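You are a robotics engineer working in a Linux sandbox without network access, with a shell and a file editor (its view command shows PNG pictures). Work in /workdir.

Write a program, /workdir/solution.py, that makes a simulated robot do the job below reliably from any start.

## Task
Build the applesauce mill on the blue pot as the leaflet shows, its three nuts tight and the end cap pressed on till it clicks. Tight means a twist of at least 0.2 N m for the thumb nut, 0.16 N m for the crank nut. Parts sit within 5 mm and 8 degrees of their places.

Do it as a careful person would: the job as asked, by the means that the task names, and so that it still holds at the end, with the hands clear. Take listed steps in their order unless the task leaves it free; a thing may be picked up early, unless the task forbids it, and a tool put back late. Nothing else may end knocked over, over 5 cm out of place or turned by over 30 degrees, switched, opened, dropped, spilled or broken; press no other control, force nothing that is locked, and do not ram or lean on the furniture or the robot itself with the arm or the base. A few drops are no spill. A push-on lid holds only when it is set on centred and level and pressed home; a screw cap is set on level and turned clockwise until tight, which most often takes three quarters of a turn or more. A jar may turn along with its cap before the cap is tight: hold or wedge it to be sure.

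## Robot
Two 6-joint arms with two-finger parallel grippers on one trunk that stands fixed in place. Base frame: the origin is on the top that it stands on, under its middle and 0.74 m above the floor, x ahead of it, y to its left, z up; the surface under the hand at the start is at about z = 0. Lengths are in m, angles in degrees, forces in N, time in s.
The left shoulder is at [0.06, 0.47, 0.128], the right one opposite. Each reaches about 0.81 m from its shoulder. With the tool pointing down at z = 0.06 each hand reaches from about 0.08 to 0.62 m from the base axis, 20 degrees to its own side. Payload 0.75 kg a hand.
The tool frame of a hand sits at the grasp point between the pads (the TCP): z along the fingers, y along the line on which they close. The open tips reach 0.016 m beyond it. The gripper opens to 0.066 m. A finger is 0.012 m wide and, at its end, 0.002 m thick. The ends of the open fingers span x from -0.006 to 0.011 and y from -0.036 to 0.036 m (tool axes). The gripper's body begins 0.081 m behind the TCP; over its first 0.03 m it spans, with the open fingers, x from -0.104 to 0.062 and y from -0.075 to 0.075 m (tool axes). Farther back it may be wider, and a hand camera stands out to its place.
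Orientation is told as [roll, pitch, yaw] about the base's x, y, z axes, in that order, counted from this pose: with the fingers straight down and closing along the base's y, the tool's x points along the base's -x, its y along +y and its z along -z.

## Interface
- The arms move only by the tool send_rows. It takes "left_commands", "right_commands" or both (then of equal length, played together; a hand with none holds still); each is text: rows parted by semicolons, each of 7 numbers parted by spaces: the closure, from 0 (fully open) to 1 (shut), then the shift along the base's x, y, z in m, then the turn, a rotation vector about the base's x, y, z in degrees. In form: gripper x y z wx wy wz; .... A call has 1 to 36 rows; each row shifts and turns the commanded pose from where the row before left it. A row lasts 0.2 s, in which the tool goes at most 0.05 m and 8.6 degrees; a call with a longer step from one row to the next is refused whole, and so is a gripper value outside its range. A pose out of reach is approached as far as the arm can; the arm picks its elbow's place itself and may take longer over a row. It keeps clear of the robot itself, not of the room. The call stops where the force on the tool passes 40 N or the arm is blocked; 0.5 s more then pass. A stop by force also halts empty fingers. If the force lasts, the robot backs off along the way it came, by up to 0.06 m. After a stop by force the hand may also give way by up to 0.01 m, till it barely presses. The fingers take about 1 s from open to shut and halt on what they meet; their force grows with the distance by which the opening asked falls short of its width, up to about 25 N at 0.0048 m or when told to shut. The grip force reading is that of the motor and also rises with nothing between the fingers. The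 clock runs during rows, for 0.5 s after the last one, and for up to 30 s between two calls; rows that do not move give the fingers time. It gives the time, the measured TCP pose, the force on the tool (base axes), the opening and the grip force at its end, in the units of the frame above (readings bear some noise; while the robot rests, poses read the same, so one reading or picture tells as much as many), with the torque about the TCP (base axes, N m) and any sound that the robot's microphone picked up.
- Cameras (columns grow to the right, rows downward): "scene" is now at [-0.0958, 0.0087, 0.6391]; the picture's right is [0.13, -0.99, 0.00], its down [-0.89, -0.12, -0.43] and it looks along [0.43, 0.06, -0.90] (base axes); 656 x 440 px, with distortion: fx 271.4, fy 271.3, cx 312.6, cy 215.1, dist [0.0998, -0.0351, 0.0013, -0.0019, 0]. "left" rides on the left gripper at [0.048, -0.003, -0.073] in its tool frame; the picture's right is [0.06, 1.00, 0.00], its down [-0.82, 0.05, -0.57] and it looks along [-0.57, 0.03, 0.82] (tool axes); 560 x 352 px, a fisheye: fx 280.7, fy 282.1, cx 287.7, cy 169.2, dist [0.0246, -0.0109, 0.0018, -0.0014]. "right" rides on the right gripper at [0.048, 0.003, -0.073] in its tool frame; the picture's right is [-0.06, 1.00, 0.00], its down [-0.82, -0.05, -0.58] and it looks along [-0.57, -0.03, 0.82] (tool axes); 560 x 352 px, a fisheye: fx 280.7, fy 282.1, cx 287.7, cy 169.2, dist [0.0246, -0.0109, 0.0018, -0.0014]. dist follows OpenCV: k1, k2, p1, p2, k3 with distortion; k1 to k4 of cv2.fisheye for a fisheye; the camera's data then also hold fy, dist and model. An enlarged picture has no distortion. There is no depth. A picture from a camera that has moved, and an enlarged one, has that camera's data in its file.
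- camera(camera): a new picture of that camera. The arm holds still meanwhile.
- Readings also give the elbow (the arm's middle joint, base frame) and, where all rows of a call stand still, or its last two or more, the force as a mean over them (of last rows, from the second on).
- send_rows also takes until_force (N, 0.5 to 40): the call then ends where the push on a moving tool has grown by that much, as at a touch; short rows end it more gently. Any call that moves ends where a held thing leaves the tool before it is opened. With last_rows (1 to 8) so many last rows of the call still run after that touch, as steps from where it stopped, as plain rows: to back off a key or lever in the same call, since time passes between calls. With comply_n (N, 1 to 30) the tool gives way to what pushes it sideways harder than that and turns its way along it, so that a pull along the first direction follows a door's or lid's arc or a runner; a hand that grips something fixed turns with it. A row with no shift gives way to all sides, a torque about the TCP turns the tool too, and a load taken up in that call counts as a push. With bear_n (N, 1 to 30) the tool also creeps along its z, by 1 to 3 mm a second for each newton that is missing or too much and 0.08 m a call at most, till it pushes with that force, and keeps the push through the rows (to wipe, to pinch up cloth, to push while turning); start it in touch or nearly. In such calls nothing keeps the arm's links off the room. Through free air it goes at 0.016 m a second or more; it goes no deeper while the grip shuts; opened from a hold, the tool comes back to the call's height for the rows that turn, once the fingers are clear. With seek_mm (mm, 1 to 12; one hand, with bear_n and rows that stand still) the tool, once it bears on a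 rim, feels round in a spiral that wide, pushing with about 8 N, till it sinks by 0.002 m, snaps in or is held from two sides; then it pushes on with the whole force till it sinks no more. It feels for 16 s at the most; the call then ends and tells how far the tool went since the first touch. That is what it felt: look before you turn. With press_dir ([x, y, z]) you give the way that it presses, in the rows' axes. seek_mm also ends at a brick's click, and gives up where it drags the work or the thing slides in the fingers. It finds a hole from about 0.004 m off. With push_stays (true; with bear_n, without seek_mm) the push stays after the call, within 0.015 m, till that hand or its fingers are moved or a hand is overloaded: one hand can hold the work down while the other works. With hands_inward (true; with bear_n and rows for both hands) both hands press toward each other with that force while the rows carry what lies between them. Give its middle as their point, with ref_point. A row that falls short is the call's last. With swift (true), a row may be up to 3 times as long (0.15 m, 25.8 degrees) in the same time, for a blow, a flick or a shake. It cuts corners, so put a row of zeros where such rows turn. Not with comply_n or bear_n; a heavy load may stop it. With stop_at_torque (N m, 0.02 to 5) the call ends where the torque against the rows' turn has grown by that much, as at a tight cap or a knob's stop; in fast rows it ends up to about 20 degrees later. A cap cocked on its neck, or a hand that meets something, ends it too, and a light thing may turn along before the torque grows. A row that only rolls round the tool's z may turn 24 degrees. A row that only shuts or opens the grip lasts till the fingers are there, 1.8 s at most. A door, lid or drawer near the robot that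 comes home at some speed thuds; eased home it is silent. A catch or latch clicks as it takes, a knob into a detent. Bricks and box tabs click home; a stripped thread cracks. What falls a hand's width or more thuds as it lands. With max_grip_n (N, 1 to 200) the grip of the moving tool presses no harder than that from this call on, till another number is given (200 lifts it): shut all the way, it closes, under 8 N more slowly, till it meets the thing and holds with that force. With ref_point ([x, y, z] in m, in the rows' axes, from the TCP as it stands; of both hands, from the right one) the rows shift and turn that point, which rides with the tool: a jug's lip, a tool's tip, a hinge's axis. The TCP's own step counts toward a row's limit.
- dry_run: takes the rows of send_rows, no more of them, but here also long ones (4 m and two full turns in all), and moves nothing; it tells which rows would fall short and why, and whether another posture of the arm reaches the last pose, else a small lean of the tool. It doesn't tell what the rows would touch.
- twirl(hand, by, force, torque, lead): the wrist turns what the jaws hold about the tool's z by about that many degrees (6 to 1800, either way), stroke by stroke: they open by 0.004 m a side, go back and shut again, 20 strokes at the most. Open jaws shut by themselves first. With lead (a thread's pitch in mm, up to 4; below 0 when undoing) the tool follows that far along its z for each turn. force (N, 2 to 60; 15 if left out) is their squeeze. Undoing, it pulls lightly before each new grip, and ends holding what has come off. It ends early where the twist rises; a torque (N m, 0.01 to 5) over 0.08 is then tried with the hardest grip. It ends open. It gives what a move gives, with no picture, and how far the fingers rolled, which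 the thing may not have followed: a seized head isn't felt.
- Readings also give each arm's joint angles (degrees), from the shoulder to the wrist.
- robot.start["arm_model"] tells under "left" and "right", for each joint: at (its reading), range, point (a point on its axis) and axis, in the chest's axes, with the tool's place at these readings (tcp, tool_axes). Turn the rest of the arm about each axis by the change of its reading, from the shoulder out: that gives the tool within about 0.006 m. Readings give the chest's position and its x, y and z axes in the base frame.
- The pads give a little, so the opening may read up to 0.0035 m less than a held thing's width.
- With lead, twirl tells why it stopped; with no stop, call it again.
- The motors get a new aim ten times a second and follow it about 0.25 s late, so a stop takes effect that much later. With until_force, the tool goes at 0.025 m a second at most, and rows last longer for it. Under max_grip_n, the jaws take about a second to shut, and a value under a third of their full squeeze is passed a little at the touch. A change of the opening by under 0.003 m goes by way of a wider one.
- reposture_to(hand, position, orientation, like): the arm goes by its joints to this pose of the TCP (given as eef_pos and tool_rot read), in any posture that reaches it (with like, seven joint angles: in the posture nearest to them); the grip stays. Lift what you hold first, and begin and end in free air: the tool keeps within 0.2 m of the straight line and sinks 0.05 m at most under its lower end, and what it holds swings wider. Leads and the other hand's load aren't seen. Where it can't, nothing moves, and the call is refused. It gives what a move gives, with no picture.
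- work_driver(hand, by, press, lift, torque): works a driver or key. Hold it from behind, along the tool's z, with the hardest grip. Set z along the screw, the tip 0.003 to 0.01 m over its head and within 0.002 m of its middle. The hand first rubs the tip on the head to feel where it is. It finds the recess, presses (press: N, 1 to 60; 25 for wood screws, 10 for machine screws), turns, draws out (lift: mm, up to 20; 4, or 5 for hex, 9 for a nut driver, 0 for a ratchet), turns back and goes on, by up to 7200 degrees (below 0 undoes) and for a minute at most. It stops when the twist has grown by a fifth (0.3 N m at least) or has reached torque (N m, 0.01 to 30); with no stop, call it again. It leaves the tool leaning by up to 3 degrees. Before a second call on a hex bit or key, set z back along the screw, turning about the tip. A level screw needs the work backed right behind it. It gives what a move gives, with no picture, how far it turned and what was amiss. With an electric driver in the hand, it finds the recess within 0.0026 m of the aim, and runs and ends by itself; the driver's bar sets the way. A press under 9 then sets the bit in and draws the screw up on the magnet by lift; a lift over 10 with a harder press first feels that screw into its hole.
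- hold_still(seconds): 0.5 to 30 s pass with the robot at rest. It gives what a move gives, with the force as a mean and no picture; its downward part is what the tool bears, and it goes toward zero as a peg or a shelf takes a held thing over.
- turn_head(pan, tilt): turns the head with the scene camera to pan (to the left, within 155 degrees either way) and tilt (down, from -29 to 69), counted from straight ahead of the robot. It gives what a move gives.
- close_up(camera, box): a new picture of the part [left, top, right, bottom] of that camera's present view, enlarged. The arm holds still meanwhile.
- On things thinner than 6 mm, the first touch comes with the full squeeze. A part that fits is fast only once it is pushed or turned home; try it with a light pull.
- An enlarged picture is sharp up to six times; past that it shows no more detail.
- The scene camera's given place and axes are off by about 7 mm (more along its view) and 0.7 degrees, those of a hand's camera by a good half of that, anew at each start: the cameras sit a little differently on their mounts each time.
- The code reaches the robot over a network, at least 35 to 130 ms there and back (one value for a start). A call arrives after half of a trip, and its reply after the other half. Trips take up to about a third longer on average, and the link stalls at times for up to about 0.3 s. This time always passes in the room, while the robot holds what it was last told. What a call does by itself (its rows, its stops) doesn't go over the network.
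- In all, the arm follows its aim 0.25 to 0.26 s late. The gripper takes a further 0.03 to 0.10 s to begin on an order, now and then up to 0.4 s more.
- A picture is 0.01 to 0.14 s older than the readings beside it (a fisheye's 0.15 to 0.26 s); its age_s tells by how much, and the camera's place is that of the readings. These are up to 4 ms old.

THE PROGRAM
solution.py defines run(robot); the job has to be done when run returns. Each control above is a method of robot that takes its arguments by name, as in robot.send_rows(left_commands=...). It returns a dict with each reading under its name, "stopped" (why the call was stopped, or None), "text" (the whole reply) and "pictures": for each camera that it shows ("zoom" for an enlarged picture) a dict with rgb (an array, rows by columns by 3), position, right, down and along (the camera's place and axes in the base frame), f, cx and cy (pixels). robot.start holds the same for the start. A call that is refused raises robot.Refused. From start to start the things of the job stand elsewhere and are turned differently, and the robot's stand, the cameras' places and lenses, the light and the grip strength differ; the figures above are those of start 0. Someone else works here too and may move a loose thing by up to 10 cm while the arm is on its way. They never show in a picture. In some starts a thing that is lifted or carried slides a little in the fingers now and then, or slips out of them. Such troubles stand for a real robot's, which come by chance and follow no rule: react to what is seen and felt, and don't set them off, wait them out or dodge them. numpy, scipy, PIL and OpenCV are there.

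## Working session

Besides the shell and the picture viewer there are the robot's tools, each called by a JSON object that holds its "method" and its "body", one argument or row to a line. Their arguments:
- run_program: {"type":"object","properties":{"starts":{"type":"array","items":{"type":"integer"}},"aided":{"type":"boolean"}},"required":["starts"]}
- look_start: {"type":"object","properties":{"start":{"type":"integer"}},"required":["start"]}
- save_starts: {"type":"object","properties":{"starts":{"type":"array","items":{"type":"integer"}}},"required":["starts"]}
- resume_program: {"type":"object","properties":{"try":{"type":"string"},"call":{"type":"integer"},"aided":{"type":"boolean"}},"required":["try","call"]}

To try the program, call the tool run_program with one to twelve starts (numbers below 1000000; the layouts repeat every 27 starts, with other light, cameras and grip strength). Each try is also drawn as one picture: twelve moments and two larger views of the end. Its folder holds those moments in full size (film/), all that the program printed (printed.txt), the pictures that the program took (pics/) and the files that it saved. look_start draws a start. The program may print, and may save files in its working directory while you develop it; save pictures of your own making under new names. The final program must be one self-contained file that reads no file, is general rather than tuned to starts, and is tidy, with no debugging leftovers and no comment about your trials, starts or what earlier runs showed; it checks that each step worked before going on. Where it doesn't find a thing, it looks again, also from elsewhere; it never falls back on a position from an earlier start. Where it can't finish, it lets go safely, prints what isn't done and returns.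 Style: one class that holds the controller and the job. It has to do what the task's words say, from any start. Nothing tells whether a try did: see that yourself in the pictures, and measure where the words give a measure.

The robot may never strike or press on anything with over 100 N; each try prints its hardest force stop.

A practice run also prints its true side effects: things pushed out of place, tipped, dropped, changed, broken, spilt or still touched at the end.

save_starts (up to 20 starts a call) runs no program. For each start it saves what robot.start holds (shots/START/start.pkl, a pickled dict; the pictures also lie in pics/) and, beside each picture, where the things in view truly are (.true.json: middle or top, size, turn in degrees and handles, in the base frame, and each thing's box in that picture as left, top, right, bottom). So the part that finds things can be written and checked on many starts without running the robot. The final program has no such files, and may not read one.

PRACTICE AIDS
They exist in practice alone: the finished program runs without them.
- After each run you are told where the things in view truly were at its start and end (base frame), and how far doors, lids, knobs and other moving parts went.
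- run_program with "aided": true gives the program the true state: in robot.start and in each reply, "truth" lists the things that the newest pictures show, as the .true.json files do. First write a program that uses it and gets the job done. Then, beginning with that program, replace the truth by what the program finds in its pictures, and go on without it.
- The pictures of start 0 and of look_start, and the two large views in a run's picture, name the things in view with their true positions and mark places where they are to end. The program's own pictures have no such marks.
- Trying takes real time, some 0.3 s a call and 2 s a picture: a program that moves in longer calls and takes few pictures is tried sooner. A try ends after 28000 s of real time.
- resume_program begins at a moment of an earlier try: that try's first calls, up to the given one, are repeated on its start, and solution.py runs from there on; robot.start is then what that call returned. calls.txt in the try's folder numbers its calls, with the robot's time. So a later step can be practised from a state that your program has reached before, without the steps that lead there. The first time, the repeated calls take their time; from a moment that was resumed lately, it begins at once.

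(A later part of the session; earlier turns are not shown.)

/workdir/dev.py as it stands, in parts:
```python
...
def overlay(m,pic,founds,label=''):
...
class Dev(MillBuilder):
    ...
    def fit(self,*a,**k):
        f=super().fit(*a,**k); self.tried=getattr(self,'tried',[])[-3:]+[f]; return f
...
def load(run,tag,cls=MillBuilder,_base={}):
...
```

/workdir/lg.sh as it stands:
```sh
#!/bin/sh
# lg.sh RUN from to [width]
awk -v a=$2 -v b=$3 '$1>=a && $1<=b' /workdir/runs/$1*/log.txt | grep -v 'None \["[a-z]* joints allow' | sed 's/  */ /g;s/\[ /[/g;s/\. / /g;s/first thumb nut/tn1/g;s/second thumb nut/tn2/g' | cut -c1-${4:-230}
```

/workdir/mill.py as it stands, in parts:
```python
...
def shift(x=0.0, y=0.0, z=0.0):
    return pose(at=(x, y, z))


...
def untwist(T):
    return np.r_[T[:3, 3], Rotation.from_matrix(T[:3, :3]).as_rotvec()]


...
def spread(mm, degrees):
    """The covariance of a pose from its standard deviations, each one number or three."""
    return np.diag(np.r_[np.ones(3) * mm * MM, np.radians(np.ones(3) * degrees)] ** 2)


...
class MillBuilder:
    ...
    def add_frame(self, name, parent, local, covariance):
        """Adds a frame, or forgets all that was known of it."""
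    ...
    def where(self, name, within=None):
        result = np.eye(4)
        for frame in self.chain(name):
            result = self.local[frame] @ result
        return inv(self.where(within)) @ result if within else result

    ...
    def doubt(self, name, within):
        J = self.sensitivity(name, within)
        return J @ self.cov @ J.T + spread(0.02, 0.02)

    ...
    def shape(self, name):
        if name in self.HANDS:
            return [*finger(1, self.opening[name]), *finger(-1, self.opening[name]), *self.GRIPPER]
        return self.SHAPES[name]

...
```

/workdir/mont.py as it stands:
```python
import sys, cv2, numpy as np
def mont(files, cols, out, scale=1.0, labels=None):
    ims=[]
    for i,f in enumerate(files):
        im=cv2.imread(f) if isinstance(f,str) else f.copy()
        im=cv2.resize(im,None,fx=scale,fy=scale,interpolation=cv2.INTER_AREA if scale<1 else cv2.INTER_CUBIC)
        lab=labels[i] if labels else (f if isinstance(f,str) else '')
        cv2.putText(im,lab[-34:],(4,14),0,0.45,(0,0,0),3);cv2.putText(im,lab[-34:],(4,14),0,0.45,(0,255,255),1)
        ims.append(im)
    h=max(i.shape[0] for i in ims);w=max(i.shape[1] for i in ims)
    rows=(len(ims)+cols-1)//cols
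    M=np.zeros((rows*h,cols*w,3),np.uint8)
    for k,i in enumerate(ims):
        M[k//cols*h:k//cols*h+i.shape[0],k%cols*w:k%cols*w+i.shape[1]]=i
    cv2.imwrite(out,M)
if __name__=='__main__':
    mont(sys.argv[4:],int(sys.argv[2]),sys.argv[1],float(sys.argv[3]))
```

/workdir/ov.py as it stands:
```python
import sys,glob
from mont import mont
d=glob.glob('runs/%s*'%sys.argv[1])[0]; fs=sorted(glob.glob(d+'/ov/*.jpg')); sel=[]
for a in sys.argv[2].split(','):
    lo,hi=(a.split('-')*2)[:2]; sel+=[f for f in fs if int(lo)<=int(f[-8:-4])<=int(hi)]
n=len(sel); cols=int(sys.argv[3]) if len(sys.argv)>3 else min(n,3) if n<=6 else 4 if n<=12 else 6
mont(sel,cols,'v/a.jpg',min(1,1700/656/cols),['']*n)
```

```bash
cd /workdir && python3 ov.py 033_start193 105,107,128,130 2 && cat src/20_vision.py
```

```text
    # ---- Models as a camera sees them ----

    def shape(self, name):
        if name in self.HANDS:
            return [*finger(1, self.opening[name]), *finger(-1, self.opening[name]), *self.GRIPPER]
        return self.SHAPES[name]

    def things(self):
        return [name for name in self.SHAPES if name in self.local]

    @staticmethod
    def outline(shape, eye, gap):
        """Points on the creases and silhouettes, their tangents, and the same points just off the surface."""
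        pieces = []

        def line(a, b, lift):
            count = int(norm(b - a) / gap + 0.7)
            points = a + (np.arange(count)[:, None] + 0.5) / max(count, 1) * (b - a)
            pieces.append((points, np.tile(unit(b - a), (count, 1)), points + lift))

        for kind, corners, extra in shape:
            if kind == 'wire':
                along = np.r_[0, np.cumsum(norm(np.diff(corners, axis=0), axis=1))]
                at = np.arange(gap / 2, along[-1], gap)
                points = np.array([np.interp(at, along, column) for column in corners.T]).T
                tangents = unit(np.diff(corners, axis=0))[np.searchsorted(along, at) - 1]
                if extra is None:
                    pieces.append((points, tangents, points))
                else:
                    x, radius, depth = extra
                    lower = points - (0, 0, depth)
                    mouth = lower + (eye - lower) * depth / max(eye[2], depth)
                    seen = norm(mouth[:, :2] - (x, 0), axis=1) < radius
                    pieces.append((lower[seen], tangents[seen], mouth[seen]))
            elif kind == 'lathe':
                centre = extra
                sides = np.roll(corners, -1, 0) - corners
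                outward = unit(sides)[:, ::-1] * (1, -1)
                view = eye - centre
                for i, (r, z) in enumerate(corners):
                    if r > 0 and outward[i] @ outward[i - 1] < 0.92:
                        a = np.linspace(0, 2 * np.pi, int(np.clip(2 * np.pi * r / gap, 8, 240)), endpoint=False)
                        radial = np.c_[np.cos(a), np.sin(a), 0 * a]
                        points, lift = centre + r * radial + (0, 0, z), 0.15 * MM * unit(outward[i] + outward[i - 1])
                        pieces.append((points, np.cross((0, 0, 1), radial), points + lift[0] * radial + (0, 0, lift[1])))
                    if outward[i, 0] > 0.3:
                        facing = (r + outward[i, 1] / outward[i, 0] * (z - view[2])) / (norm(view[:2]) + 1e-9)
                        if abs(facing) < 0.95:
                            for a in np.arctan2(view[1], view[0]) + np.arccos(facing) * np.array([1, -1]):
                                plane = np.array([(np.cos(a), np.sin(a), 0), (0, 0, 1)])
                                start = centre + corners[i] @ plane
                                line(start, start + sides[i] @ plane, 0.15 * MM * outward[i] @ plane)
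        return [np.vstack(column) for column in zip(*pieces)]

    @staticmethod
    def hidden(shape, points, eye, margin=-0.15 * MM):
        """Which points the shape hides from the eye."""
        result, ray = np.zeros(len(points), bool), eye - points
        with np.errstate(all='ignore'):
            for kind, corners, extra in shape:
                if kind in ('hull', 'screen'):
                    slope = ray @ extra[:, :3].T
                    t = (margin - points @ extra[:, :3].T - extra[:, 3]) / slope
                    result |= np.where(slope < 0, t, 0).max(1, initial=0) < np.where(slope >= 0, t, 1).min(1, initial=1)
                elif kind == 'lathe':
                    p, (r, z), (dr, dz) = points - extra, corners.T, (np.roll(corners, -1, 0) - corners).T
                    dz = np.where(abs(dz) < 1e-6, 1e-6, dz)
                    u, v = r + (p[:, 2:] - z) * dr / dz, ray[:, 2:] * dr / dz
                    a = (ray * ray)[:, :2].sum(1, keepdims=True) - v * v
                    b = (ray * p)[:, :2].sum(1, keepdims=True) - u * v
                    root = np.sqrt(b * b - a * ((p * p)[:, :2].sum(1, keepdims=True) - u * u))
                    for t in ((root - b) / a, -(root + b) / a):
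                        share = (p[:, 2:] + t * ray[:, 2:] - z) / dz
                        result |= ((t > 0) & (t < 1) & (share >= 0) & (share <= 1)).any(1)
        return result

    def in_sight(self, points, camera, but=(), eye=None):
        """Which points of the base frame no known thing and no hand hides from the camera, or from another eye."""
        result, eye = np.ones(len(points), bool), self.where(camera)[:3, 3] if eye is None else eye
        for name in (*self.HANDS, *self.things()):
            if name not in but:
                shape = self.shape(name)[:6] if camera == name + ' camera' else self.shape(name)
                margin, back = 0.7 * MM if name in self.HANDS else -0.15 * MM, inv(self.where(name))
                result[result] = ~self.hidden(shape, moved(back, points[result]), moved(back, eye), margin)
        return result

    # ---- Pictures ----

    @staticmethod
    def given_pose(picture):
        result = pose(at=picture['position'])
        axes = np.array([picture['right'], picture['down'], picture['along']]).T
        result[:3, :3] = Rotation.from_matrix(axes).as_matrix()
        return result

    @staticmethod
    def project(picture, points):
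        """The pixels of points in the camera's frame."""
        flat = points[:, :2] / np.maximum(points[:, 2:], 0.01)
        r2 = (flat * flat).sum(1, keepdims=True) + 1e-18
        if picture.get('model') == 'fisheye':
            angle = np.arctan(np.sqrt(r2))
            flat = flat * angle / np.sqrt(r2) * np.polyval([*picture['dist'][::-1], 1], angle ** 2)
        elif picture.get('model') == 'radial':
            flat = flat * np.polyval([*picture['dist'][1::-1], 1], np.minimum(r2, 2))
        return flat * (picture['f'], picture.get('fy', picture['f'])) + (picture['cx'], picture['cy'])

    @staticmethod
    def inside(picture, pixels):
        return ((pixels > 3) & (pixels < np.array(picture['rgb'].shape[1::-1]) - 4)).all(-1)

    def take(self, camera, points=None):
        """A new picture, enlarged to the given points of the base frame; None if they are out of view."""
        lens, word = self.lens[camera], camera.split()[0]
        if points is None:
            picture = self.robot.camera(camera=word)['pictures'][word]
        else:
            size = np.array(lens['rgb'].shape[1::-1])
            pixels = self.project(lens, moved(inv(self.where(camera)), points))
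            low, high = np.clip(pixels.min(0), 0, size), np.clip(pixels.max(0), 0, size)
            if (high - low).min() < 2:
                return None
            half = np.maximum((high - low) / 2, 32)
            middle = np.clip((low + high) / 2, half, size - half)
            frame = [int(round(v)) for v in (*(middle - half), *(middle + half))]
            picture = self.robot.close_up(camera=word, box=frame)['pictures']['zoom']
        if word in self.HANDS:
            self.track(word, self.given_pose(picture) @ inv(self.given_mount[word]))
        return dict(picture, camera=camera, smooth=cv2.GaussianBlur(picture['rgb'].astype(np.float32), (0, 0), 0.8))

    @staticmethod
    def edge_field(smooth):
        """The strength of thinned edges, from 0 to 1, and the cosine and sine of twice their normal's angle."""
        level = cv2.blur(smooth, (5, 5)) + 25
        gx, gy = (cv2.Sobel(smooth, -1, i, 1 - i, scale=1 / 8) / level for i in (1, 0))
        cos, sin = (cv2.GaussianBlur(g.mean(2), (0, 0), 0.7) for g in (gx * gx - gy * gy, 2 * gx * gy))
        power = np.hypot(cos, sin) + 1e-12
        return power / (power + 0.015 ** 2) * (power / cv2.dilate(power, np.ones((3, 3)))) ** 2, cos / power, sin / power

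    def edge_maps(self, picture, slack):
        """For each of 12 directions, how well an edge within some pixels of slack supports an outline point."""
        if 'edges' not in picture:
            strength, cos, sin = self.edge_field(picture['smooth'])
            picture['edges'] = [(strength * np.clip(cos * np.cos(a) + sin * np.sin(a), 0, 1) ** 3).astype(np.float32)
                                for a in np.arange(12) * np.pi / 6]
        if slack not in picture:
            disc = cv2.getStructuringElement(cv2.MORPH_ELLIPSE, (2 * slack + 1,) * 2)
            maps = np.array([cv2.GaussianBlur(cv2.dilate(e, disc), (0, 0), 0.6 * slack + 0.6) for e in picture['edges']])
            picture[slack] = maps - 0.5 * maps.mean(0)
        return picture[slack]

    def nearest_edges(self, picture, pixels, normals, reach):
        """For each outline point, the distance along its normal to the likeliest edge, and that edge's strength."""
        at, along = np.arange(-reach - 1, reach + 1.1, 0.5), normals[:, ::-1] * (1, -1)
        lines = [((pixels + o * along)[:, None] + at[:, None] * normals[:, None]).astype(np.float32) for o in (-2, 0, 2)]
        colours = [cv2.remap(picture['smooth'], line, None, cv2.INTER_CUBIC, borderMode=cv2.BORDER_REPLICATE)
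                   for line in lines]
        colour = np.mean(colours, 0)
        slope = colour[:, 2:] - colour[:, :-2]
        steep = norm(slope, axis=2)
        before, here, after = steep[:, :-2], steep[:, 1:-1], steep[:, 2:]
        askew = norm(np.diff(colours, axis=0), axis=3).mean(0)[:, 2:-2] / (here + 1e-6)
        contrast = norm(slope / (colour[:, 1:-1] + 25), axis=2)[:, 1:-1]
        peak = (here >= before) & (here > after) & (contrast > 0.01)
        offset = (at[2:-2] + 0.25 * (before - after) / np.minimum(before - 2 * here + after, -1e-9)) * peak
        strength = contrast ** 2 / (contrast ** 2 + 0.035 ** 2) * peak / (1 + askew ** 4)
        best = np.arange(len(pixels)), (strength * contrast ** 0.3 * np.exp(-2 * (at[2:-2] / reach) ** 2)).argmax(1)
        return offset[best], strength[best] * self.inside(picture, pixels)

    def traced(self, picture, T, points, tangents):
        """An outline's pixels, their normals, the bins of those, and how the pixels move with the pose."""
        pixels = self.project(picture, moved(T, points))
        normals = unit(self.project(picture, moved(T, points + 1e-4 * tangents)) - pixels)[:, ::-1] * (1, -1)
        motion = [(self.project(picture, moved(T @ twist(e), points)) - pixels) / 1e-6 for e in 1e-6 * np.eye(6)]
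        return pixels, normals, np.round(bearing(normals.T) / 15).astype(int) % 12, np.stack(motion, 2)

    def visible_outline(self, picture, name, T, border=0):
        camera, eye = picture['camera'], inv(T)[:3, 3]
        points, tangents, lifted = self.outline(self.shape(name), eye, 4 * norm(eye) / picture['f'])
        pixels = self.project(picture, moved(T, points))
        keep = ((pixels > 3 - border) & (pixels < np.array(picture['rgb'].shape[1::-1]) - 4 + border)).all(1)
        if name not in self.HANDS:
            keep[keep] = ~self.hidden(self.shape(name), lifted[keep], eye)
        keep[keep] = self.in_sight(moved(self.where(camera) @ T, lifted[keep]), camera, but=[name])
        return points[keep], tangents[keep]

    def coarse_fit(self, picture, outline, T, covariance):
        """Slides the outline over the picture, then lets a shrinking cloud of poses find the best one."""
        points, tangents = (column[::len(column) // 300 + 1] for column in outline)
        pixels, normals, bins, motion = self.traced(picture, T, points, tangents)
        height, width = picture['rgb'].shape[:2]
        slide, prior = motion.mean(0), inv(covariance)
        range_2d = slide @ covariance @ slide.T + 2 * np.eye(2)
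        gain = covariance @ slide.T @ inv(range_2d)
        across = np.einsum('ij,ijk->ik', normals, motion)
        warp = np.sqrt(abs(np.einsum('ij,jk,ik->i', across, covariance - gain @ slide @ covariance, across).mean()))
        reach, slack = int(min(3.5 * np.sqrt(range_2d.max()), 220)), 1 if warp < 3 else 3
        maps, side = self.edge_maps(picture, slack), 2 * reach + 1
        score = np.zeros((side, side), np.float32)
        for (x, y), direction in zip(np.round(pixels).astype(int) - reach, bins):
            x0, y0, x1, y1 = max(x, 0), max(y, 0), min(x + side, width), min(y + side, height)
            if x0 < x1 and y0 < y1:
                score[y0 - y:y1 - y, x0 - x:x1 - x] += maps[direction, y0:y1, x0:x1]
        slides = np.stack(np.meshgrid(*[np.arange(side) - reach] * 2), 2).reshape(-1, 2)
        best = gain @ slides[np.argmax(score.ravel() / len(bins) - 0.004 * (slides @ inv(range_2d) * slides).sum(1))]
        cloud = inv(prior + slide.T @ slide / (1 + warp) ** 2)
        for slack in [slack] * 4 + [1] * 3 + [0] * 4:
            steps = self.random.standard_normal((300, 6)) @ np.linalg.cholesky(cloud + 1e-13 * np.eye(6)).T
            pixels, _, bins, _ = self.traced(picture, T @ twist(best), points, tangents)
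            x, y = np.round(pixels[:, :, None] + motion @ steps.T).astype(int).transpose(1, 2, 0)
            score = self.edge_maps(picture, slack)[bins, y.clip(0, height - 1), x.clip(0, width - 1)].mean(1)
            elite = steps[np.argsort(0.002 * ((best + steps) @ prior * (best + steps)).sum(1) - score)[:30]]
            best, cloud = best + elite.mean(0), 0.3 * cloud + 0.7 * elite.T @ elite / 30
        return best

    def fit(self, picture, name, T, covariance):
        """Fits a model that is expected at pose T in the camera's frame; None if too little of it is in view."""
        outline = self.visible_outline(picture, name, T, border=20)
        if len(outline[0]) < 16:
            return None
        step = self.coarse_fit(picture, outline, T, covariance)
        outline = self.visible_outline(picture, name, T @ twist(step))
        if len(outline[0]) < 16:
            return None
        variance = 0.3 ** 2 + (0.12 * MM * picture['f'] / norm(moved(T, outline[0]), axis=1)) ** 2
        for reach in (3, 3, 2, 2, 2):
            pixels, normals, _, motion = self.traced(picture, T @ twist(step), *outline)
            offset, strength = self.nearest_edges(picture, pixels, normals, reach)
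            across = np.einsum('ij,ijk->ik', normals, motion)
            weight = strength / (1 + (2 * offset / reach) ** 2) ** 2 * min(1, 30 / len(offset)) / variance
            information = across.T @ (weight[:, None] * across)
            pull = across.T @ (weight * offset) + information @ step
            step = np.linalg.solve(information + inv(covariance), pull)
        support = strength * (abs(offset) < 1.3)
        return dict(pose=T @ twist(step), information=information, pull=pull, quality=support.mean(), pixels=pixels,
                    support=support, surprise=np.sqrt(step @ inv(covariance) @ step))

    def measure(self, picture, name, roomy=False):
        """Fits a known thing and, if it is there, learns from that. Tells whether it is, or None if it can't be seen."""
        camera = picture['camera']
        expected, doubt = self.where(name, camera), self.doubt(name, camera)
        found = self.fit(picture, name, expected, doubt)
        if found is None:
            return None
        if roomy and (found['quality'] < 0.85 or found['surprise'] > 4):
            leeway = self.leeway(name)
            tries = [self.fit(picture, name, expected, doubt + leeway) for _ in range(2)]
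            shifted = max(filter(None, tries), key=lambda fit: fit['quality'], default=None)
            handicap = np.interp(found['surprise'], (3.5, 4, 5.5, 6), (0.1, 0, -0.04, -1))
            if shifted and shifted['quality'] > max(found['quality'] + handicap, 0.5):
                self.loosen(name, leeway * max(1, shifted['surprise'] / 2) ** (0 if self.parent[name] else 4))
                found = shifted
        plain = found['quality'] > 0.8 and len(found['support']) > 100
        there = bool(found['quality'] > 0.42 and found['surprise'] < (10 if plain else 6))
        if there:
            self.learn(name, camera, found['information'], found['pull'])
        return there

    def leeway(self, name):
        """How far a thing may have moved unnoticed, in the fingers or where it stands."""
        if self.parent[name] in self.HANDS:
            pivot = adjoint(inv(self.local[name]) @ shift(*self.PAD))
            return pivot @ spread((4, 0.3, 4), (2, 8, 2)) @ pivot.T
        turn = 8 if name not in self.PARTS or self.PARTS[name].period else 0
        return spread((2, 2, 3), (2, 2, turn)) if self.parent[name] else spread((6, 6, 0), (0, 0, turn))

    def around(self, name, radius=0.012):
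        """Points round a thing, with a margin."""
        points = moved(self.where(name), self.skins[name][::7])
        return (points + radius * np.vstack([np.eye(3), -np.eye(3)])[:, None]).reshape(-1, 3)

    def refind(self, picture, name, frame, changes, leeway, poor=0.54):
        """If a thing fits poorly, tries these changes of a frame that carries it, and keeps one that is clearly better."""
        camera, before, covariance = picture['camera'], self.local[frame], self.cov.copy()

        def evidence(change, level=0.55):
            self.local[frame] = before @ change
            found = self.fit(picture, name, self.where(name, camera), self.doubt(name, camera))
            return (found['support'] - level).sum() if found else 0

        if evidence(np.eye(4), poor) < 0:
            self.loosen(frame, leeway)
            needed = max(evidence(np.eye(4)), 0) * 1.3 + 10
            if evidence(max(changes, key=evidence)) > needed:
                return
        self.local[frame], self.cov = before, covariance

    def look(self, camera, name, margin=0.012, landmarks=()):
        """Takes a picture of a thing and measures the landmarks and the thing in it. Tells which of them are there."""
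        picture = self.take(camera, self.around(name, margin))
        names, there = [n for n in landmarks if n != name] + [name], {}
        for n in names:
            if picture and n in ('bar', 'crank') and n in self.mill():
                turns = [spin(a - self.PARTS[n].period / 2) for a in range(0, self.PARTS[n].period, 9)]
                self.refind(picture, n, self.parent[n], turns, spread((2, 2, 0), (0, 0, 4)))
            elif picture and n in ('bar', 'crank') and n == name:
                slides = [shift(x) for x in np.arange(-0.1, 0.101, 0.01)]
                self.refind(picture, n, n, slides, spread((5, 2, 0), (0, 0, 2)), poor=0.75)
            there[n] = picture and self.measure(picture, n, roomy=n in (name, 'crank'))
        return there
```

View /workdir/v/a.jpg

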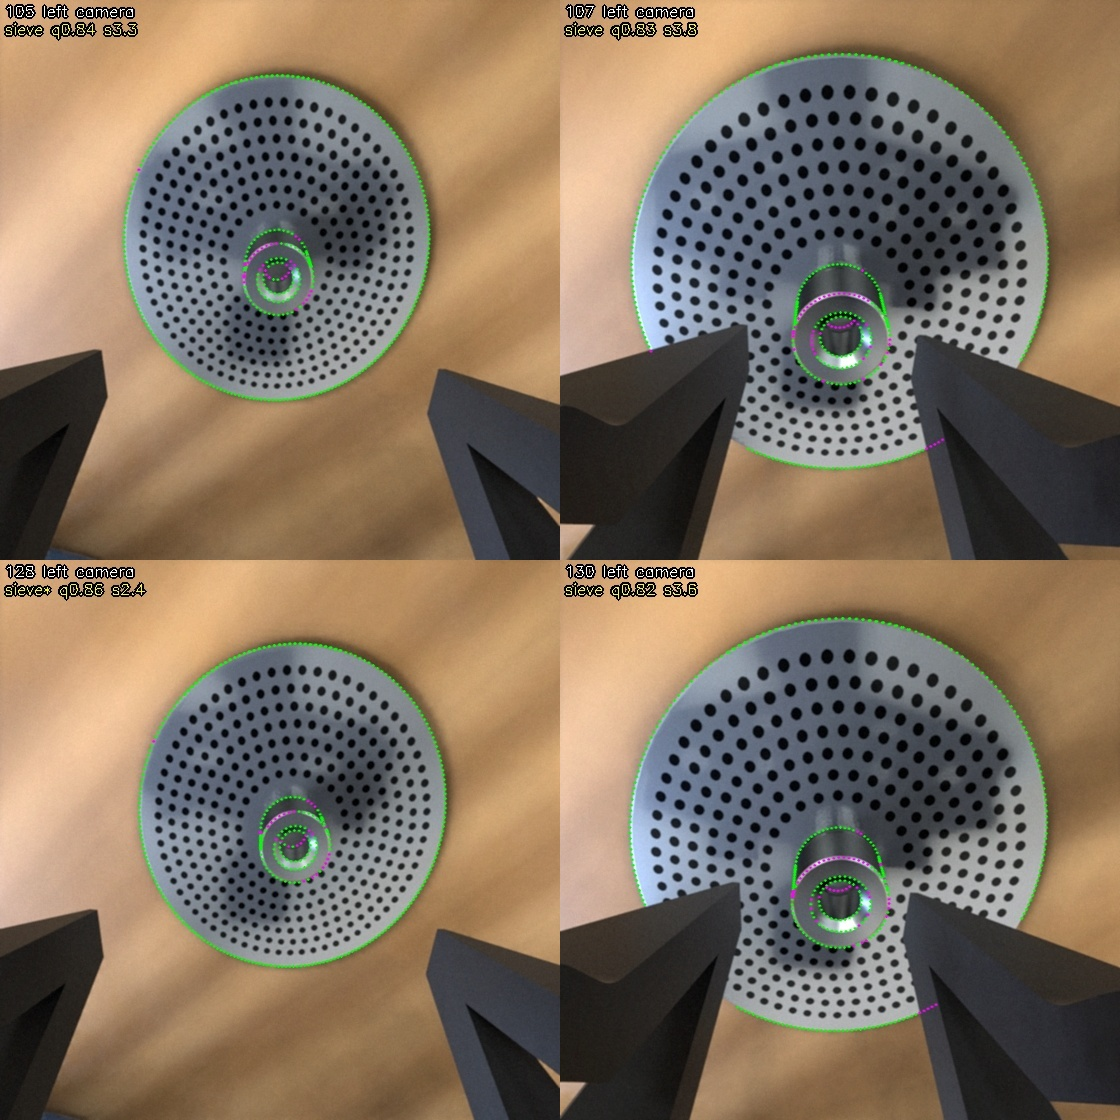

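```bash
cd /workdir && cat > t_mount.py <<'E'
from dev import *
import glob
ims=[]
for run in sys.argv[1:]:
  for d in sorted(glob.glob('runs/%s*'%run)):
    r=d.split('/')[1]
    ps=sorted(glob.glob(d+'/st/p0*.pkl'))
    out=[]
    for p in ps[:2]:
        m=load(r,int(p[-8:-4])); pic=m.pic; hand=pic['camera'].split()[0]
        m2=load(r,int(ps[3][-8:-4]))
        e=untwist(inv(m2.given_mount[hand])@m2.local[hand+' camera'])*[1e3,1e3,1e3,57.3,57.3,57.3]
        m3=load(r,int(ps[-1][-8:-4]))
        e3=untwist(inv(m3.given_mount[hand])@m3.local[hand+' camera'])*[1e3,1e3,1e3,57.3,57.3,57.3]
        m.local[hand+' camera']=m2.local[hand+' camera']
        f=m.fit(pic,hand,m.where(hand,pic['camera']),spread(.05,.02))
        out.append('%s q%.2f %s -> %s'%(hand[0],f['quality'],e.round(1),e3.round(1)))
        ims.append(overlay(m,pic,[(hand,f)],r))
    print(r,*out,sep='\n   ')
if len(ims)<=4:
    h=max(i.shape[0] for i in ims); cv2.imwrite('v/a.jpg',np.vstack([np.hstack(ims[i:i+2]) for i in range(0,len(ims),2)]))
E
OMP_NUM_THREADS=1 python3 t_mount.py 033; OMP_NUM_THREADS=1 python3 t_mount.py 033_start193 033_start197 >/dev/null
```

```text
033_start190
   l q0.95 [-1.9  0.6 -1.9  0.1  0.5  0.1] -> [-1.5  0.4 -2.  -0.1  0.2  0.1]
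   r q0.94 [-1.  -1.6 -1.8 -0.4 -0.3  0.5] -> [-1.2 -1.7 -1.8 -0.4 -0.1  0.4]
033_start192
   l q0.93 [ 2.9 -0.3 -7.7 -0.   0.1 -0.2] -> [ 3.  -0.5 -7.9 -0.2  0.1 -0.2]
   r q0.96 [ 1.8 -0.3 -2.5 -0.  -0.3  0.4] -> [ 1.9 -0.2 -2.4  0.1 -0.3  0.4]
033_start193
   l q0.84 [-5.8  1.2  2.  -0.   1.4 -0.5] -> [-5.1  1.4  1.6  0.   0.9 -0.6]
   r q0.96 [ 0.5 -4.3 11.2 -0.1  0.   0.4] -> [ 0.5 -4.4 11.2 -0.2 -0.   0.4]
033_start196
   l q0.97 [-2.2 -4.6 -3.5  0.1 -0.1  0.1] -> [-1.6 -4.6 -3.6  0.1 -0.4  0.1]
   r q0.98 [-1.9  2.6  0.2 -0.3 -0.2  0.3] -> [-1.8  2.6  0.2 -0.2 -0.3  0.3]
033_start197
   l q0.96 [ 8.1 -1.4 10.   0.2  0.6  0.3] -> [ 8.  -1.4 10.   0.2  0.6  0.3]
   r q0.90 [ 0.6 -0.4 -3.8  0.1 -0.  -0.4] -> [ 0.4 -0.7 -3.7 -0.   0.1 -0.4]
033_start198
   l q0.92 [-0.6  3.9  0.  -0.2  0.1  0.3] -> [-0.6  3.7 -0.  -0.3  0.1  0.3]
   r q0.97 [-3.1  0.9 -0.2 -0.  -0.3  0. ] -> [-3.2  1.2 -0.2  0.2 -0.2  0. ]
033_start201
   l q0.97 [ 0.7 -3.3 -2.4  0.2  0.8 -0.1] -> [ 0.9 -3.6 -2.4 -0.   0.6 -0.1]
   r q0.95 [-0.4 -0.7 -2.2 -0.  -0.1 -0.1] -> [-0.4 -0.8 -2.2 -0.1 -0.2 -0.1]
033_start202
   l q0.97 [-0.8  1.1  5.1 -0.4  0.5 -0.2] -> [-0.4  0.7  5.1 -0.6  0.3 -0.2]
   r q0.96 [ 1.5  3.7 -1.1 -0.3 -0.3  0.1] -> [ 1.4  3.8 -1.2 -0.2 -0.2  0.1]
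033_start204
   l q0.92 [ 1.  -1.9  1.1  0.2  0.2  0.1] -> [ 1.5 -2.   1.1  0.1 -0.   0.1]
   r q0.98 [ 1.4  0.   1.8 -0.2 -0.3  0.4] -> [ 1.3  0.1  1.8 -0.1 -0.3  0.4]
033_start205
   l q0.95 [-0.7 -4.3 -3.1  0.   0.3  0.1] -> [-0.3 -4.3 -3.2 -0.   0.1  0.1]
   r q0.95 [ 0.2 -1.1  0.7  0.2 -0.3  0.5] -> [ 0.2 -1.1  0.6  0.2 -0.2  0.4]
033_start206
   l q0.92 [ 1.6  0.2 -7.3 -0.1  0.3 -0. ] -> [ 1.8  0.  -7.4 -0.3  0.2  0. ]
   r q0.94 [ 0.5  3.8  3.6 -0.1 -0.4 -0.3] -> [ 0.6  4.   3.5  0.  -0.4 -0.4]
033_start211
   l q0.95 [-2.4 -1.6  0.3  0.   0.7 -0.2] -> [-2.2 -1.8  0.3 -0.1  0.6 -0.2]
   r q0.94 [ 1.3  1.6  3.3 -0.1  0.3 -0.3] -> [ 1.3  2.1  3.2  0.2  0.3 -0.3]
```

View /workdir/v/a.jpg

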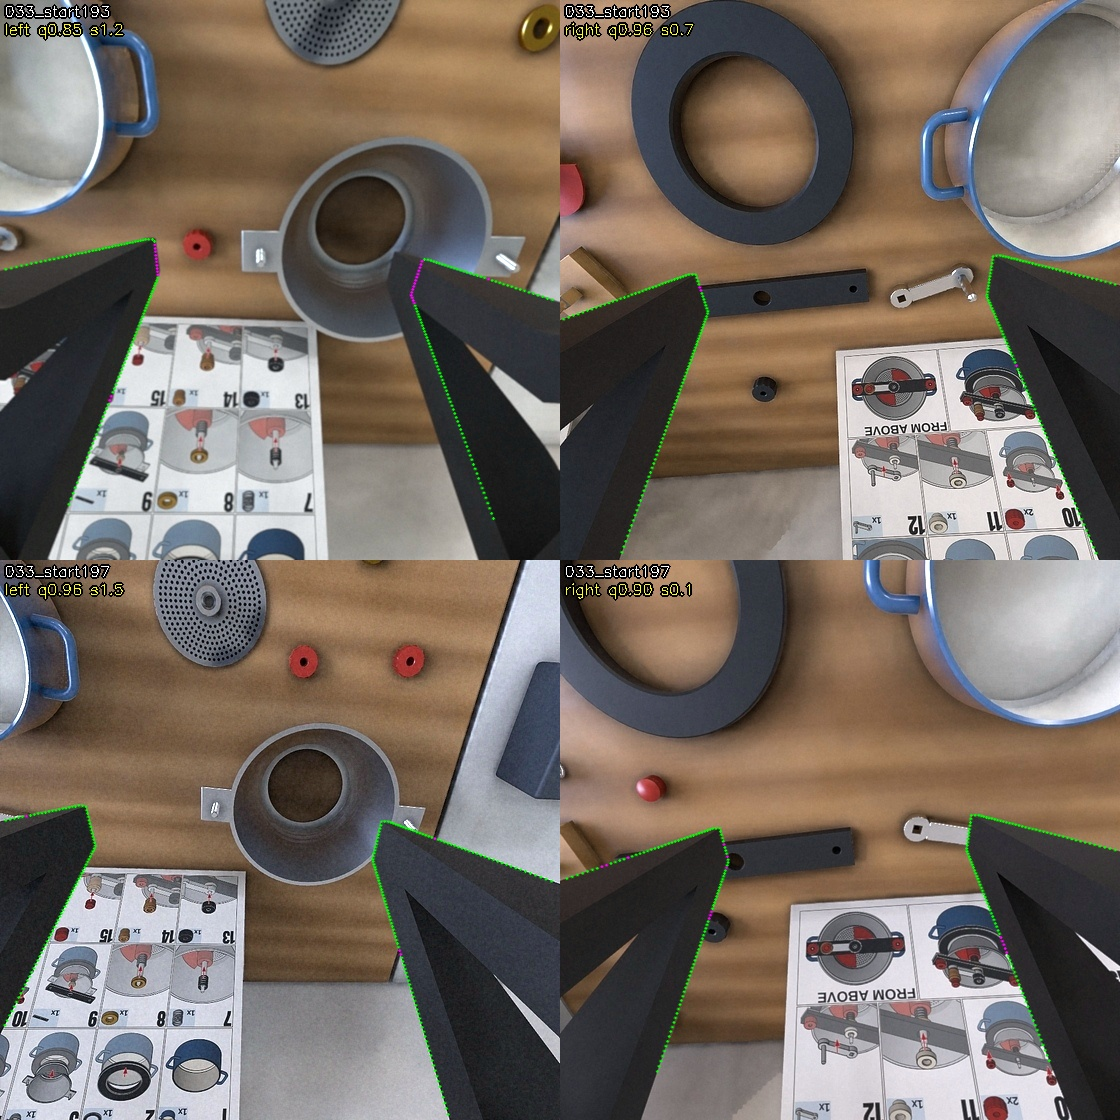

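```bash
cd /workdir && cat > t_mount2.py <<'E'
from dev import *
import glob
for run in sys.argv[1:]:
  for d in sorted(glob.glob('runs/%s*'%run)):
    r=d.split('/')[1]
    ps=sorted(glob.glob(d+'/st/p0*.pkl'))
    out=[]
    for p in ps[:2]:
        m=load(r,int(p[-8:-4])); pic=m.pic; camera=pic['camera']; hand=camera.split()[0]
        if hand=='scene': continue
        fs=[]; t=time.time()
        for offset in itertools.product((0, -0.008, 0.008), repeat=3):
            m.add_frame(camera, hand, m.given_mount[hand] @ shift(*offset), spread(5, 0.4))
            f = m.fit(pic, hand, m.where(hand, camera), m.doubt(hand, camera))
            if f: fs.append((f['quality'],(inv(m.given_mount[hand])@inv(f['pose']))[:3,3]*1e3))
        fs.sort(key=lambda a:-a[0]); b=fs[0]
        same=[f for f in fs if norm(f[1]-b[1])<1.2]; oth=[f for f in fs if norm(f[1]-b[1])>=1.2]
        out.append('%s q%.2f n%d other %.2f %s %.0fs'%(hand[0],b[0],len(same),oth[0][0] if oth else 0,b[1].round(0),time.time()-t))
    print(r,*out,sep=' | ',flush=True)
E
(OMP_NUM_THREADS=1 python3 t_mount2.py 033 031 > /tmp/a.txt & OMP_NUM_THREADS=1 python3 t_mount2.py 032 028 027 > /tmp/b.txt; wait); cat /tmp/a.txt /tmp/b.txt
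```

```text
033_start190 | l q0.95 n25 other 0.72 [-2.  1. -2.] 1s | r q0.94 n23 other 0.81 [-1. -2. -2.] 1s
033_start192 | l q0.94 n20 other 0.71 [ 3. -0. -8.] 1s | r q0.96 n22 other 0.84 [ 2. -0. -2.] 1s
033_start193 | l q0.93 n15 other 0.84 [ -1.   5. -10.] 1s | r q0.97 n17 other 0.62 [ 0. -4. 11.] 1s
033_start196 | l q0.98 n26 other 0.70 [-2. -5. -4.] 1s | r q0.98 n24 other 0.72 [-2.  3.  0.] 1s
033_start197 | l q0.96 n19 other 0.53 [ 8. -1. 10.] 1s | r q0.91 n22 other 0.70 [ 1. -0. -4.] 1s
033_start198 | l q0.92 n24 other 0.64 [-1.  4.  0.] 1s | r q0.98 n25 other 0.74 [-3.  1. -0.] 1s
033_start201 | l q0.98 n26 other 0.81 [ 1. -3. -2.] 1s | r q0.95 n24 other 0.84 [-0. -1. -2.] 1s
033_start202 | l q0.97 n19 other 0.64 [-1.  1.  5.] 1s | r q0.96 n22 other 0.79 [ 2.  4. -1.] 1s
033_start204 | l q0.92 n23 other 0.51 [ 1. -2.  1.] 1s | r q0.98 n27 other 0.00 [1. 0. 2.] 1s
033_start205 | l q0.97 n25 other 0.82 [-1. -4. -3.] 1s | r q0.95 n24 other 0.85 [ 0. -1.  1.] 1s
033_start206 | l q0.92 n19 other 0.70 [ 2.  0. -7.] 1s | r q0.94 n24 other 0.62 [1. 4. 4.] 1s
033_start211 | l q0.95 n26 other 0.81 [-2. -2.  0.] 1s | r q0.95 n24 other 0.48 [1. 2. 3.] 1s
031_start135 | l q0.87 n25 other 0.69 [-4. -0. -3.] 1s | r q0.96 n20 other 0.58 [4. 3. 6.] 1s
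031_start136 | l q0.93 n23 other 0.57 [2. 0. 2.] 1s | r q0.97 n22 other 0.71 [ 1. -1. -4.] 1s
031_start157 | l q0.98 n19 other 0.62 [ 1.  1. 11.] 1s | r q0.97 n18 other 0.56 [ 3. -1.  8.] 1s
031_start159 | l q0.96 n24 other 0.66 [-4.  2.  1.] 1s | r q0.96 n27 other 0.00 [ 1. -2. -1.] 1s
031_start160 | l q0.95 n26 other 0.36 [-4.  6.  2.] 1s | r q0.98 n26 other 0.79 [ 1. -2. -2.] 1s
031_start161 | l q0.92 n27 other 0.00 [-1. -2.  3.] 1s | r q0.93 n19 other 0.58 [-1. -1.  4.] 1s
031_start168 | l q0.87 n25 other 0.46 [-1.  3.  2.] 1s | r q0.97 n27 other 0.00 [ 2. -2. -0.] 1s
031_start176 | l q0.94 n23 other 0.74 [-1.  2. -3.] 1s | r q0.96 n25 other 0.72 [ 5. -4. -2.] 1s
032_start189 | l q0.89 n26 other 0.65 [-8. -1. -1.] 1s | r q0.98 n23 other 0.68 [2. 5. 1.] 1s
032_start190 | l q0.95 n24 other 0.65 [-2.  1. -2.] 1s | r q0.93 n26 other 0.67 [-1. -2. -2.] 1s
032_start191 | l q0.97 n23 other 0.65 [ 5. -2. -1.] 1s | r q0.96 n23 other 0.72 [-1. -5. -5.] 1s
032_start194 | l q0.94 n23 other 0.68 [ 0. -1. -3.] 1s | r q0.98 n20 other 0.70 [-5.  3.  5.] 1s
032_start195 | l q0.95 n20 other 0.68 [ 3.  1. -0.] 1s | r q0.98 n26 other 0.64 [-2.  0.  2.] 1s
032_start197 | l q0.97 n9 other 0.65 [ 8. -1. 10.] 1s | r q0.91 n22 other 0.69 [ 1. -0. -4.] 1s
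032_start199 | l q0.95 n13 other 0.55 [2. 4. 4.] 1s | r q0.96 n23 other 0.70 [ 1. -1. -7.] 1s
032_start200 | l q0.97 n24 other 0.74 [-2. -1. -3.] 1s | r q0.94 n20 other 0.60 [ 2. -0. 11.] 1s
032_start203 | l q0.93 n21 other 0.63 [ 4. -1.  5.] 1s | r q0.93 n26 other 0.48 [ 1. -1.  2.] 1s
032_start207 | l q0.96 n24 other 0.76 [-4.  0. -3.] 1s | r q0.97 n22 other 0.71 [ 1.  1. -6.] 1s
032_start211 | l q0.95 n27 other 0.00 [-2. -2.  0.] 1s | r q0.95 n24 other 0.40 [1. 2. 3.] 1s
032_start215 | l q0.92 n26 other 0.71 [-2. -3. -2.] 1s | r q0.92 n20 other 0.79 [ 2. -0. -4.] 1s
028_start141 | l q0.98 n26 other 0.41 [-1. -0.  5.] 1s | r q0.99 n24 other 0.80 [-2. -2.  3.] 1s
028_start146 | l q0.90 n20 other 0.58 [-3. -0.  1.] 1s | r q0.99 n19 other 0.62 [-3. -1.  2.] 1s
028_start149 | l q0.96 n25 other 0.64 [-1. -1. -0.] 1s | r q0.95 n23 other 0.56 [-2.  1.  4.] 1s
028_start153 | l q0.98 n21 other 0.64 [-3.  3.  4.] 1s | r q0.97 n26 other 0.62 [-5. -2. -9.] 1s
027_start126 | l q0.95 n26 other 0.66 [-1.  0. -1.] 1s | r q0.98 n27 other 0.00 [-0. -1. -1.] 1s
027_start127 | l q0.94 n27 other 0.00 [-4.  5. -1.] 1s | r q0.98 n24 other 0.64 [-2.  2.  3.] 1s
027_start129 | l q0.95 n19 other 0.70 [ 1.  0. -2.] 1s | r q0.96 n26 other 0.34 [-1. -1.  4.] 1s
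027_start131 | l q0.97 n26 other 0.62 [-1.  3.  0.] 1s | r q0.97 n27 other 0.00 [-3.  1. -2.] 1s
```

```bash
cd /workdir && ./lg.sh 033_start197 150 195 200 | grep -v "PIC [0-9]* scene $"
```

```text
150 212 PIC 150 left bowl q0.88 s2.2 n96; sieve q0.84 s1.2 n215
150 212 off [-1.35 1.05 0.62 -0.32 -0.36 -0.03]
153 216 mv l 4 err [-0.6 0.2 -2.4] lead [0.1 -1 -0.4 -0.1 0.1 0.1] F [0.3, 1.5, -6.2] op 0.034 off [-1.5 1.7 0.4 -0.3 -0.5 -0.1]
154 216 PIC 154 left bowl q0.74 s1.1 n91; sieve q0.79 s1.8 n333
154 216 off [-1.37 0.81 1.79 -0.16 -0.51 -0.09]
155 223 mv l 24 err [0.1 -0 0.7] lead [0.2 -0.6 0.4 -0.1 -0.2 -0.1] F [6.3, 2.0, 3.6] op 0.034 off [-1.4 0.8 1.8 -0.2 -0.5 -0.1]
157 224 PIC 157 scene bowl q0.82 s2.7 n713; collar q0.89 s1.1 n249; pot q0.79 s0.9 n184; sieve* q0.80 s1.1 n290
157 224 off [0.7 0.51 0.52 -0.02 -0.17 -0.08]
157 224 TRUE pot [0.269, 0.067, 0.04] yaw -96.0 tilt 0 [0.0, 0.08] | est [265.7 68.3 0.1] yaw 83.9 tilt 0.5
157 224 TRUE collar [0.269, 0.068, 0.083] yaw -110.0 tilt 0 [0.074, 0.092] | est [265.7 68.9 73.6] yaw -20.6 tilt 0.5
157 224 TRUE bowl [0.27, 0.067, 0.125] yaw -152.0 tilt 0 [0.074, 0.175] | est [266.9 68.2 73.6] yaw 28.5 tilt 0.5
157 224 TRUE sieve [0.27, 0.067, 0.089] yaw -119.0 tilt 0 [0.078, 0.1] | est [267.7 68.2 77.6] yaw -31.6 tilt 0.5
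157 224 SAVE before spindle wall 325
157 224 PICK spindle right tilt 15
158 228 mv r 12 err [-0.4 -1 1 ] lead [0.2 0.8 -0.4 0.1 -0.2 -0.1] F [-8.9, -4.7, -2.9] op 0.066
159 228 PIC 159 right holder q0.96 s1.5 n132; spindle q0.67 s0.9 n356
160 231 mv r 4 err [0.6 1 -0.1] lead [0.1 0.7 0.4 -0.1 -0.1 -0.1] F [2.4, 0.3, 5.2] op 0.0242
161 231 PIC 161 right spindle q0.62 s1.1 n462
162 232 mv r 1 err [-0.3 0.6 0.4] lead [0.1 0.8 0.4 -0.1 -0.2 -0.1] F [2.0, 1.0, 4.4] op 0.0242
163 234 mv r 5 err [0.9 0.6 -0 ] lead [-0.2 0.6 0.4 0.1 -0.1 -0.1] F [3.1, 0.3, 5.0] op 0.0242
164 235 mv r 1 err [-0.2 -0.1 -0.2] lead [-0.1 0.3 0.4 -0 -0.1 0.1] F [3.7, 2.8, 4.3] op 0.0242
166 238 mv r 4 err [-1.2 0.1 -3.6] lead [0.2 -0.8 -0.4 -0.1 0.1 0.1] F [-0.2, 1.1, -6.9] op 0.0058
167 238 PIC 167 right spindle! q0.28 s2.7 n289
167 238 MISHAP RuntimeError('the spindle is not in the fingers')
167 238 SAVE mishap 167 wall 340
172 244 mv r 1 err [-0.6 0.1 -1.5] lead [-0 -0.8 -0.2 0.1 -0.1 0.1] F [-0.1, 1.2, -8.2] op 0.0058
173 249 mv r 13 err [0.3 -1.9 1.1] lead [0.1 -0.6 -0.1 0.1 0.2 0.1] F [1.5, -0.1, -6.2] op 0.0058
180 249 REVIEW 7s []
182 249 PIC 182 scene collar q0.95 s0.9 n222; sieve q0.71 s0.5 n188; pot q0.87 s1.6 n145; bowl q0.85 s2.0 n738
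182 249 SAVE before spindle wall 361
182 249 SAVE held spindle wall 361
183 259 mv r 27 err [-1.2 0.5 -2.4] lead [0.1 1 0.2 -0 -0.1 -0 ] F [3.3, 8.7, 5.1] op 0.0058 off [-0.6 1.4 43.6 0 0.3 0.2]
184 259 PIC 184 right bowl q0.87 s2.0 n133; sieve q0.74 s1.3 n123; spindle! q0.39 s3.3 n90
184 259 off [-2.52 2.37 43.72 0.14 0.11 -0.62]
185 261 mv r 2 err [-0.6 0.9 8.9] lead [-0.1 0.2 0.4 -0.1 -0.1 -0.1] F [6.2, 18.7, 15.2] op 0.0058 off [1.7 1.7 40.9 0.5 -0.8 0 ]
186 261 PIC 186 scene bowl q0.90 s2.7 n365; collar q0.96 s2.7 n40; sieve q0.68 s2.5 n281; pot q0.87 s2.2 n50; spindle! q0.28 s0.9 n129
186 261 off [1.76 1.62 40.57 0.72 -0.72 0.12]
187 261 PIC 187 right bowl q0.86 s2.5 n223; sieve q0.61 s1.7 n161; spindle q0.43 s2.9 n143
187 261 off [3.91 4.54 39.99 4.3 -2.98 4.34]
187 261 LINE spindle 16
188 263 mv r 2 err [-2.5 0.6 13.7] lead [-0.1 1.1 -0.4 -0.1 0.1 0.1] F [-6.0, -15.5, 4.4] op 0.0059 off [2.3 3.1 39.8 0.4 -2.1 0.4]
189 265 mv r 3 err [-0.7 0.6 15.7] lead [-0.2 1.1 0.4 0 -0.1 0.1] F [-7.6, -17.7, 10.4] op 0.0061 off [2.5 1.1 38.8 0.2 -1.5 0.1]
190 266 TEXT send_rows stopped in row 4 (right hand): the force on the tool passed its limit at 40 N (the readings are from after the stop); the commanded pose is now the measured one ['stopped in row
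190 266 MISHAP RuntimeError('the right arm was stopped: stopped in row 4 (right hand): the force on the tool passed its limit at 40 N (the readings are from after the stop); the commanded pose is now 
190 266 SAVE mishap 190 wall 381
195 277 mv r 26 err [0.5 -0.9 -0.1] lead [-0.1 -0.6 0.3 -0 -0.1 -0.1] F [7.7, -2.3, 4.2] op 0.0058
```

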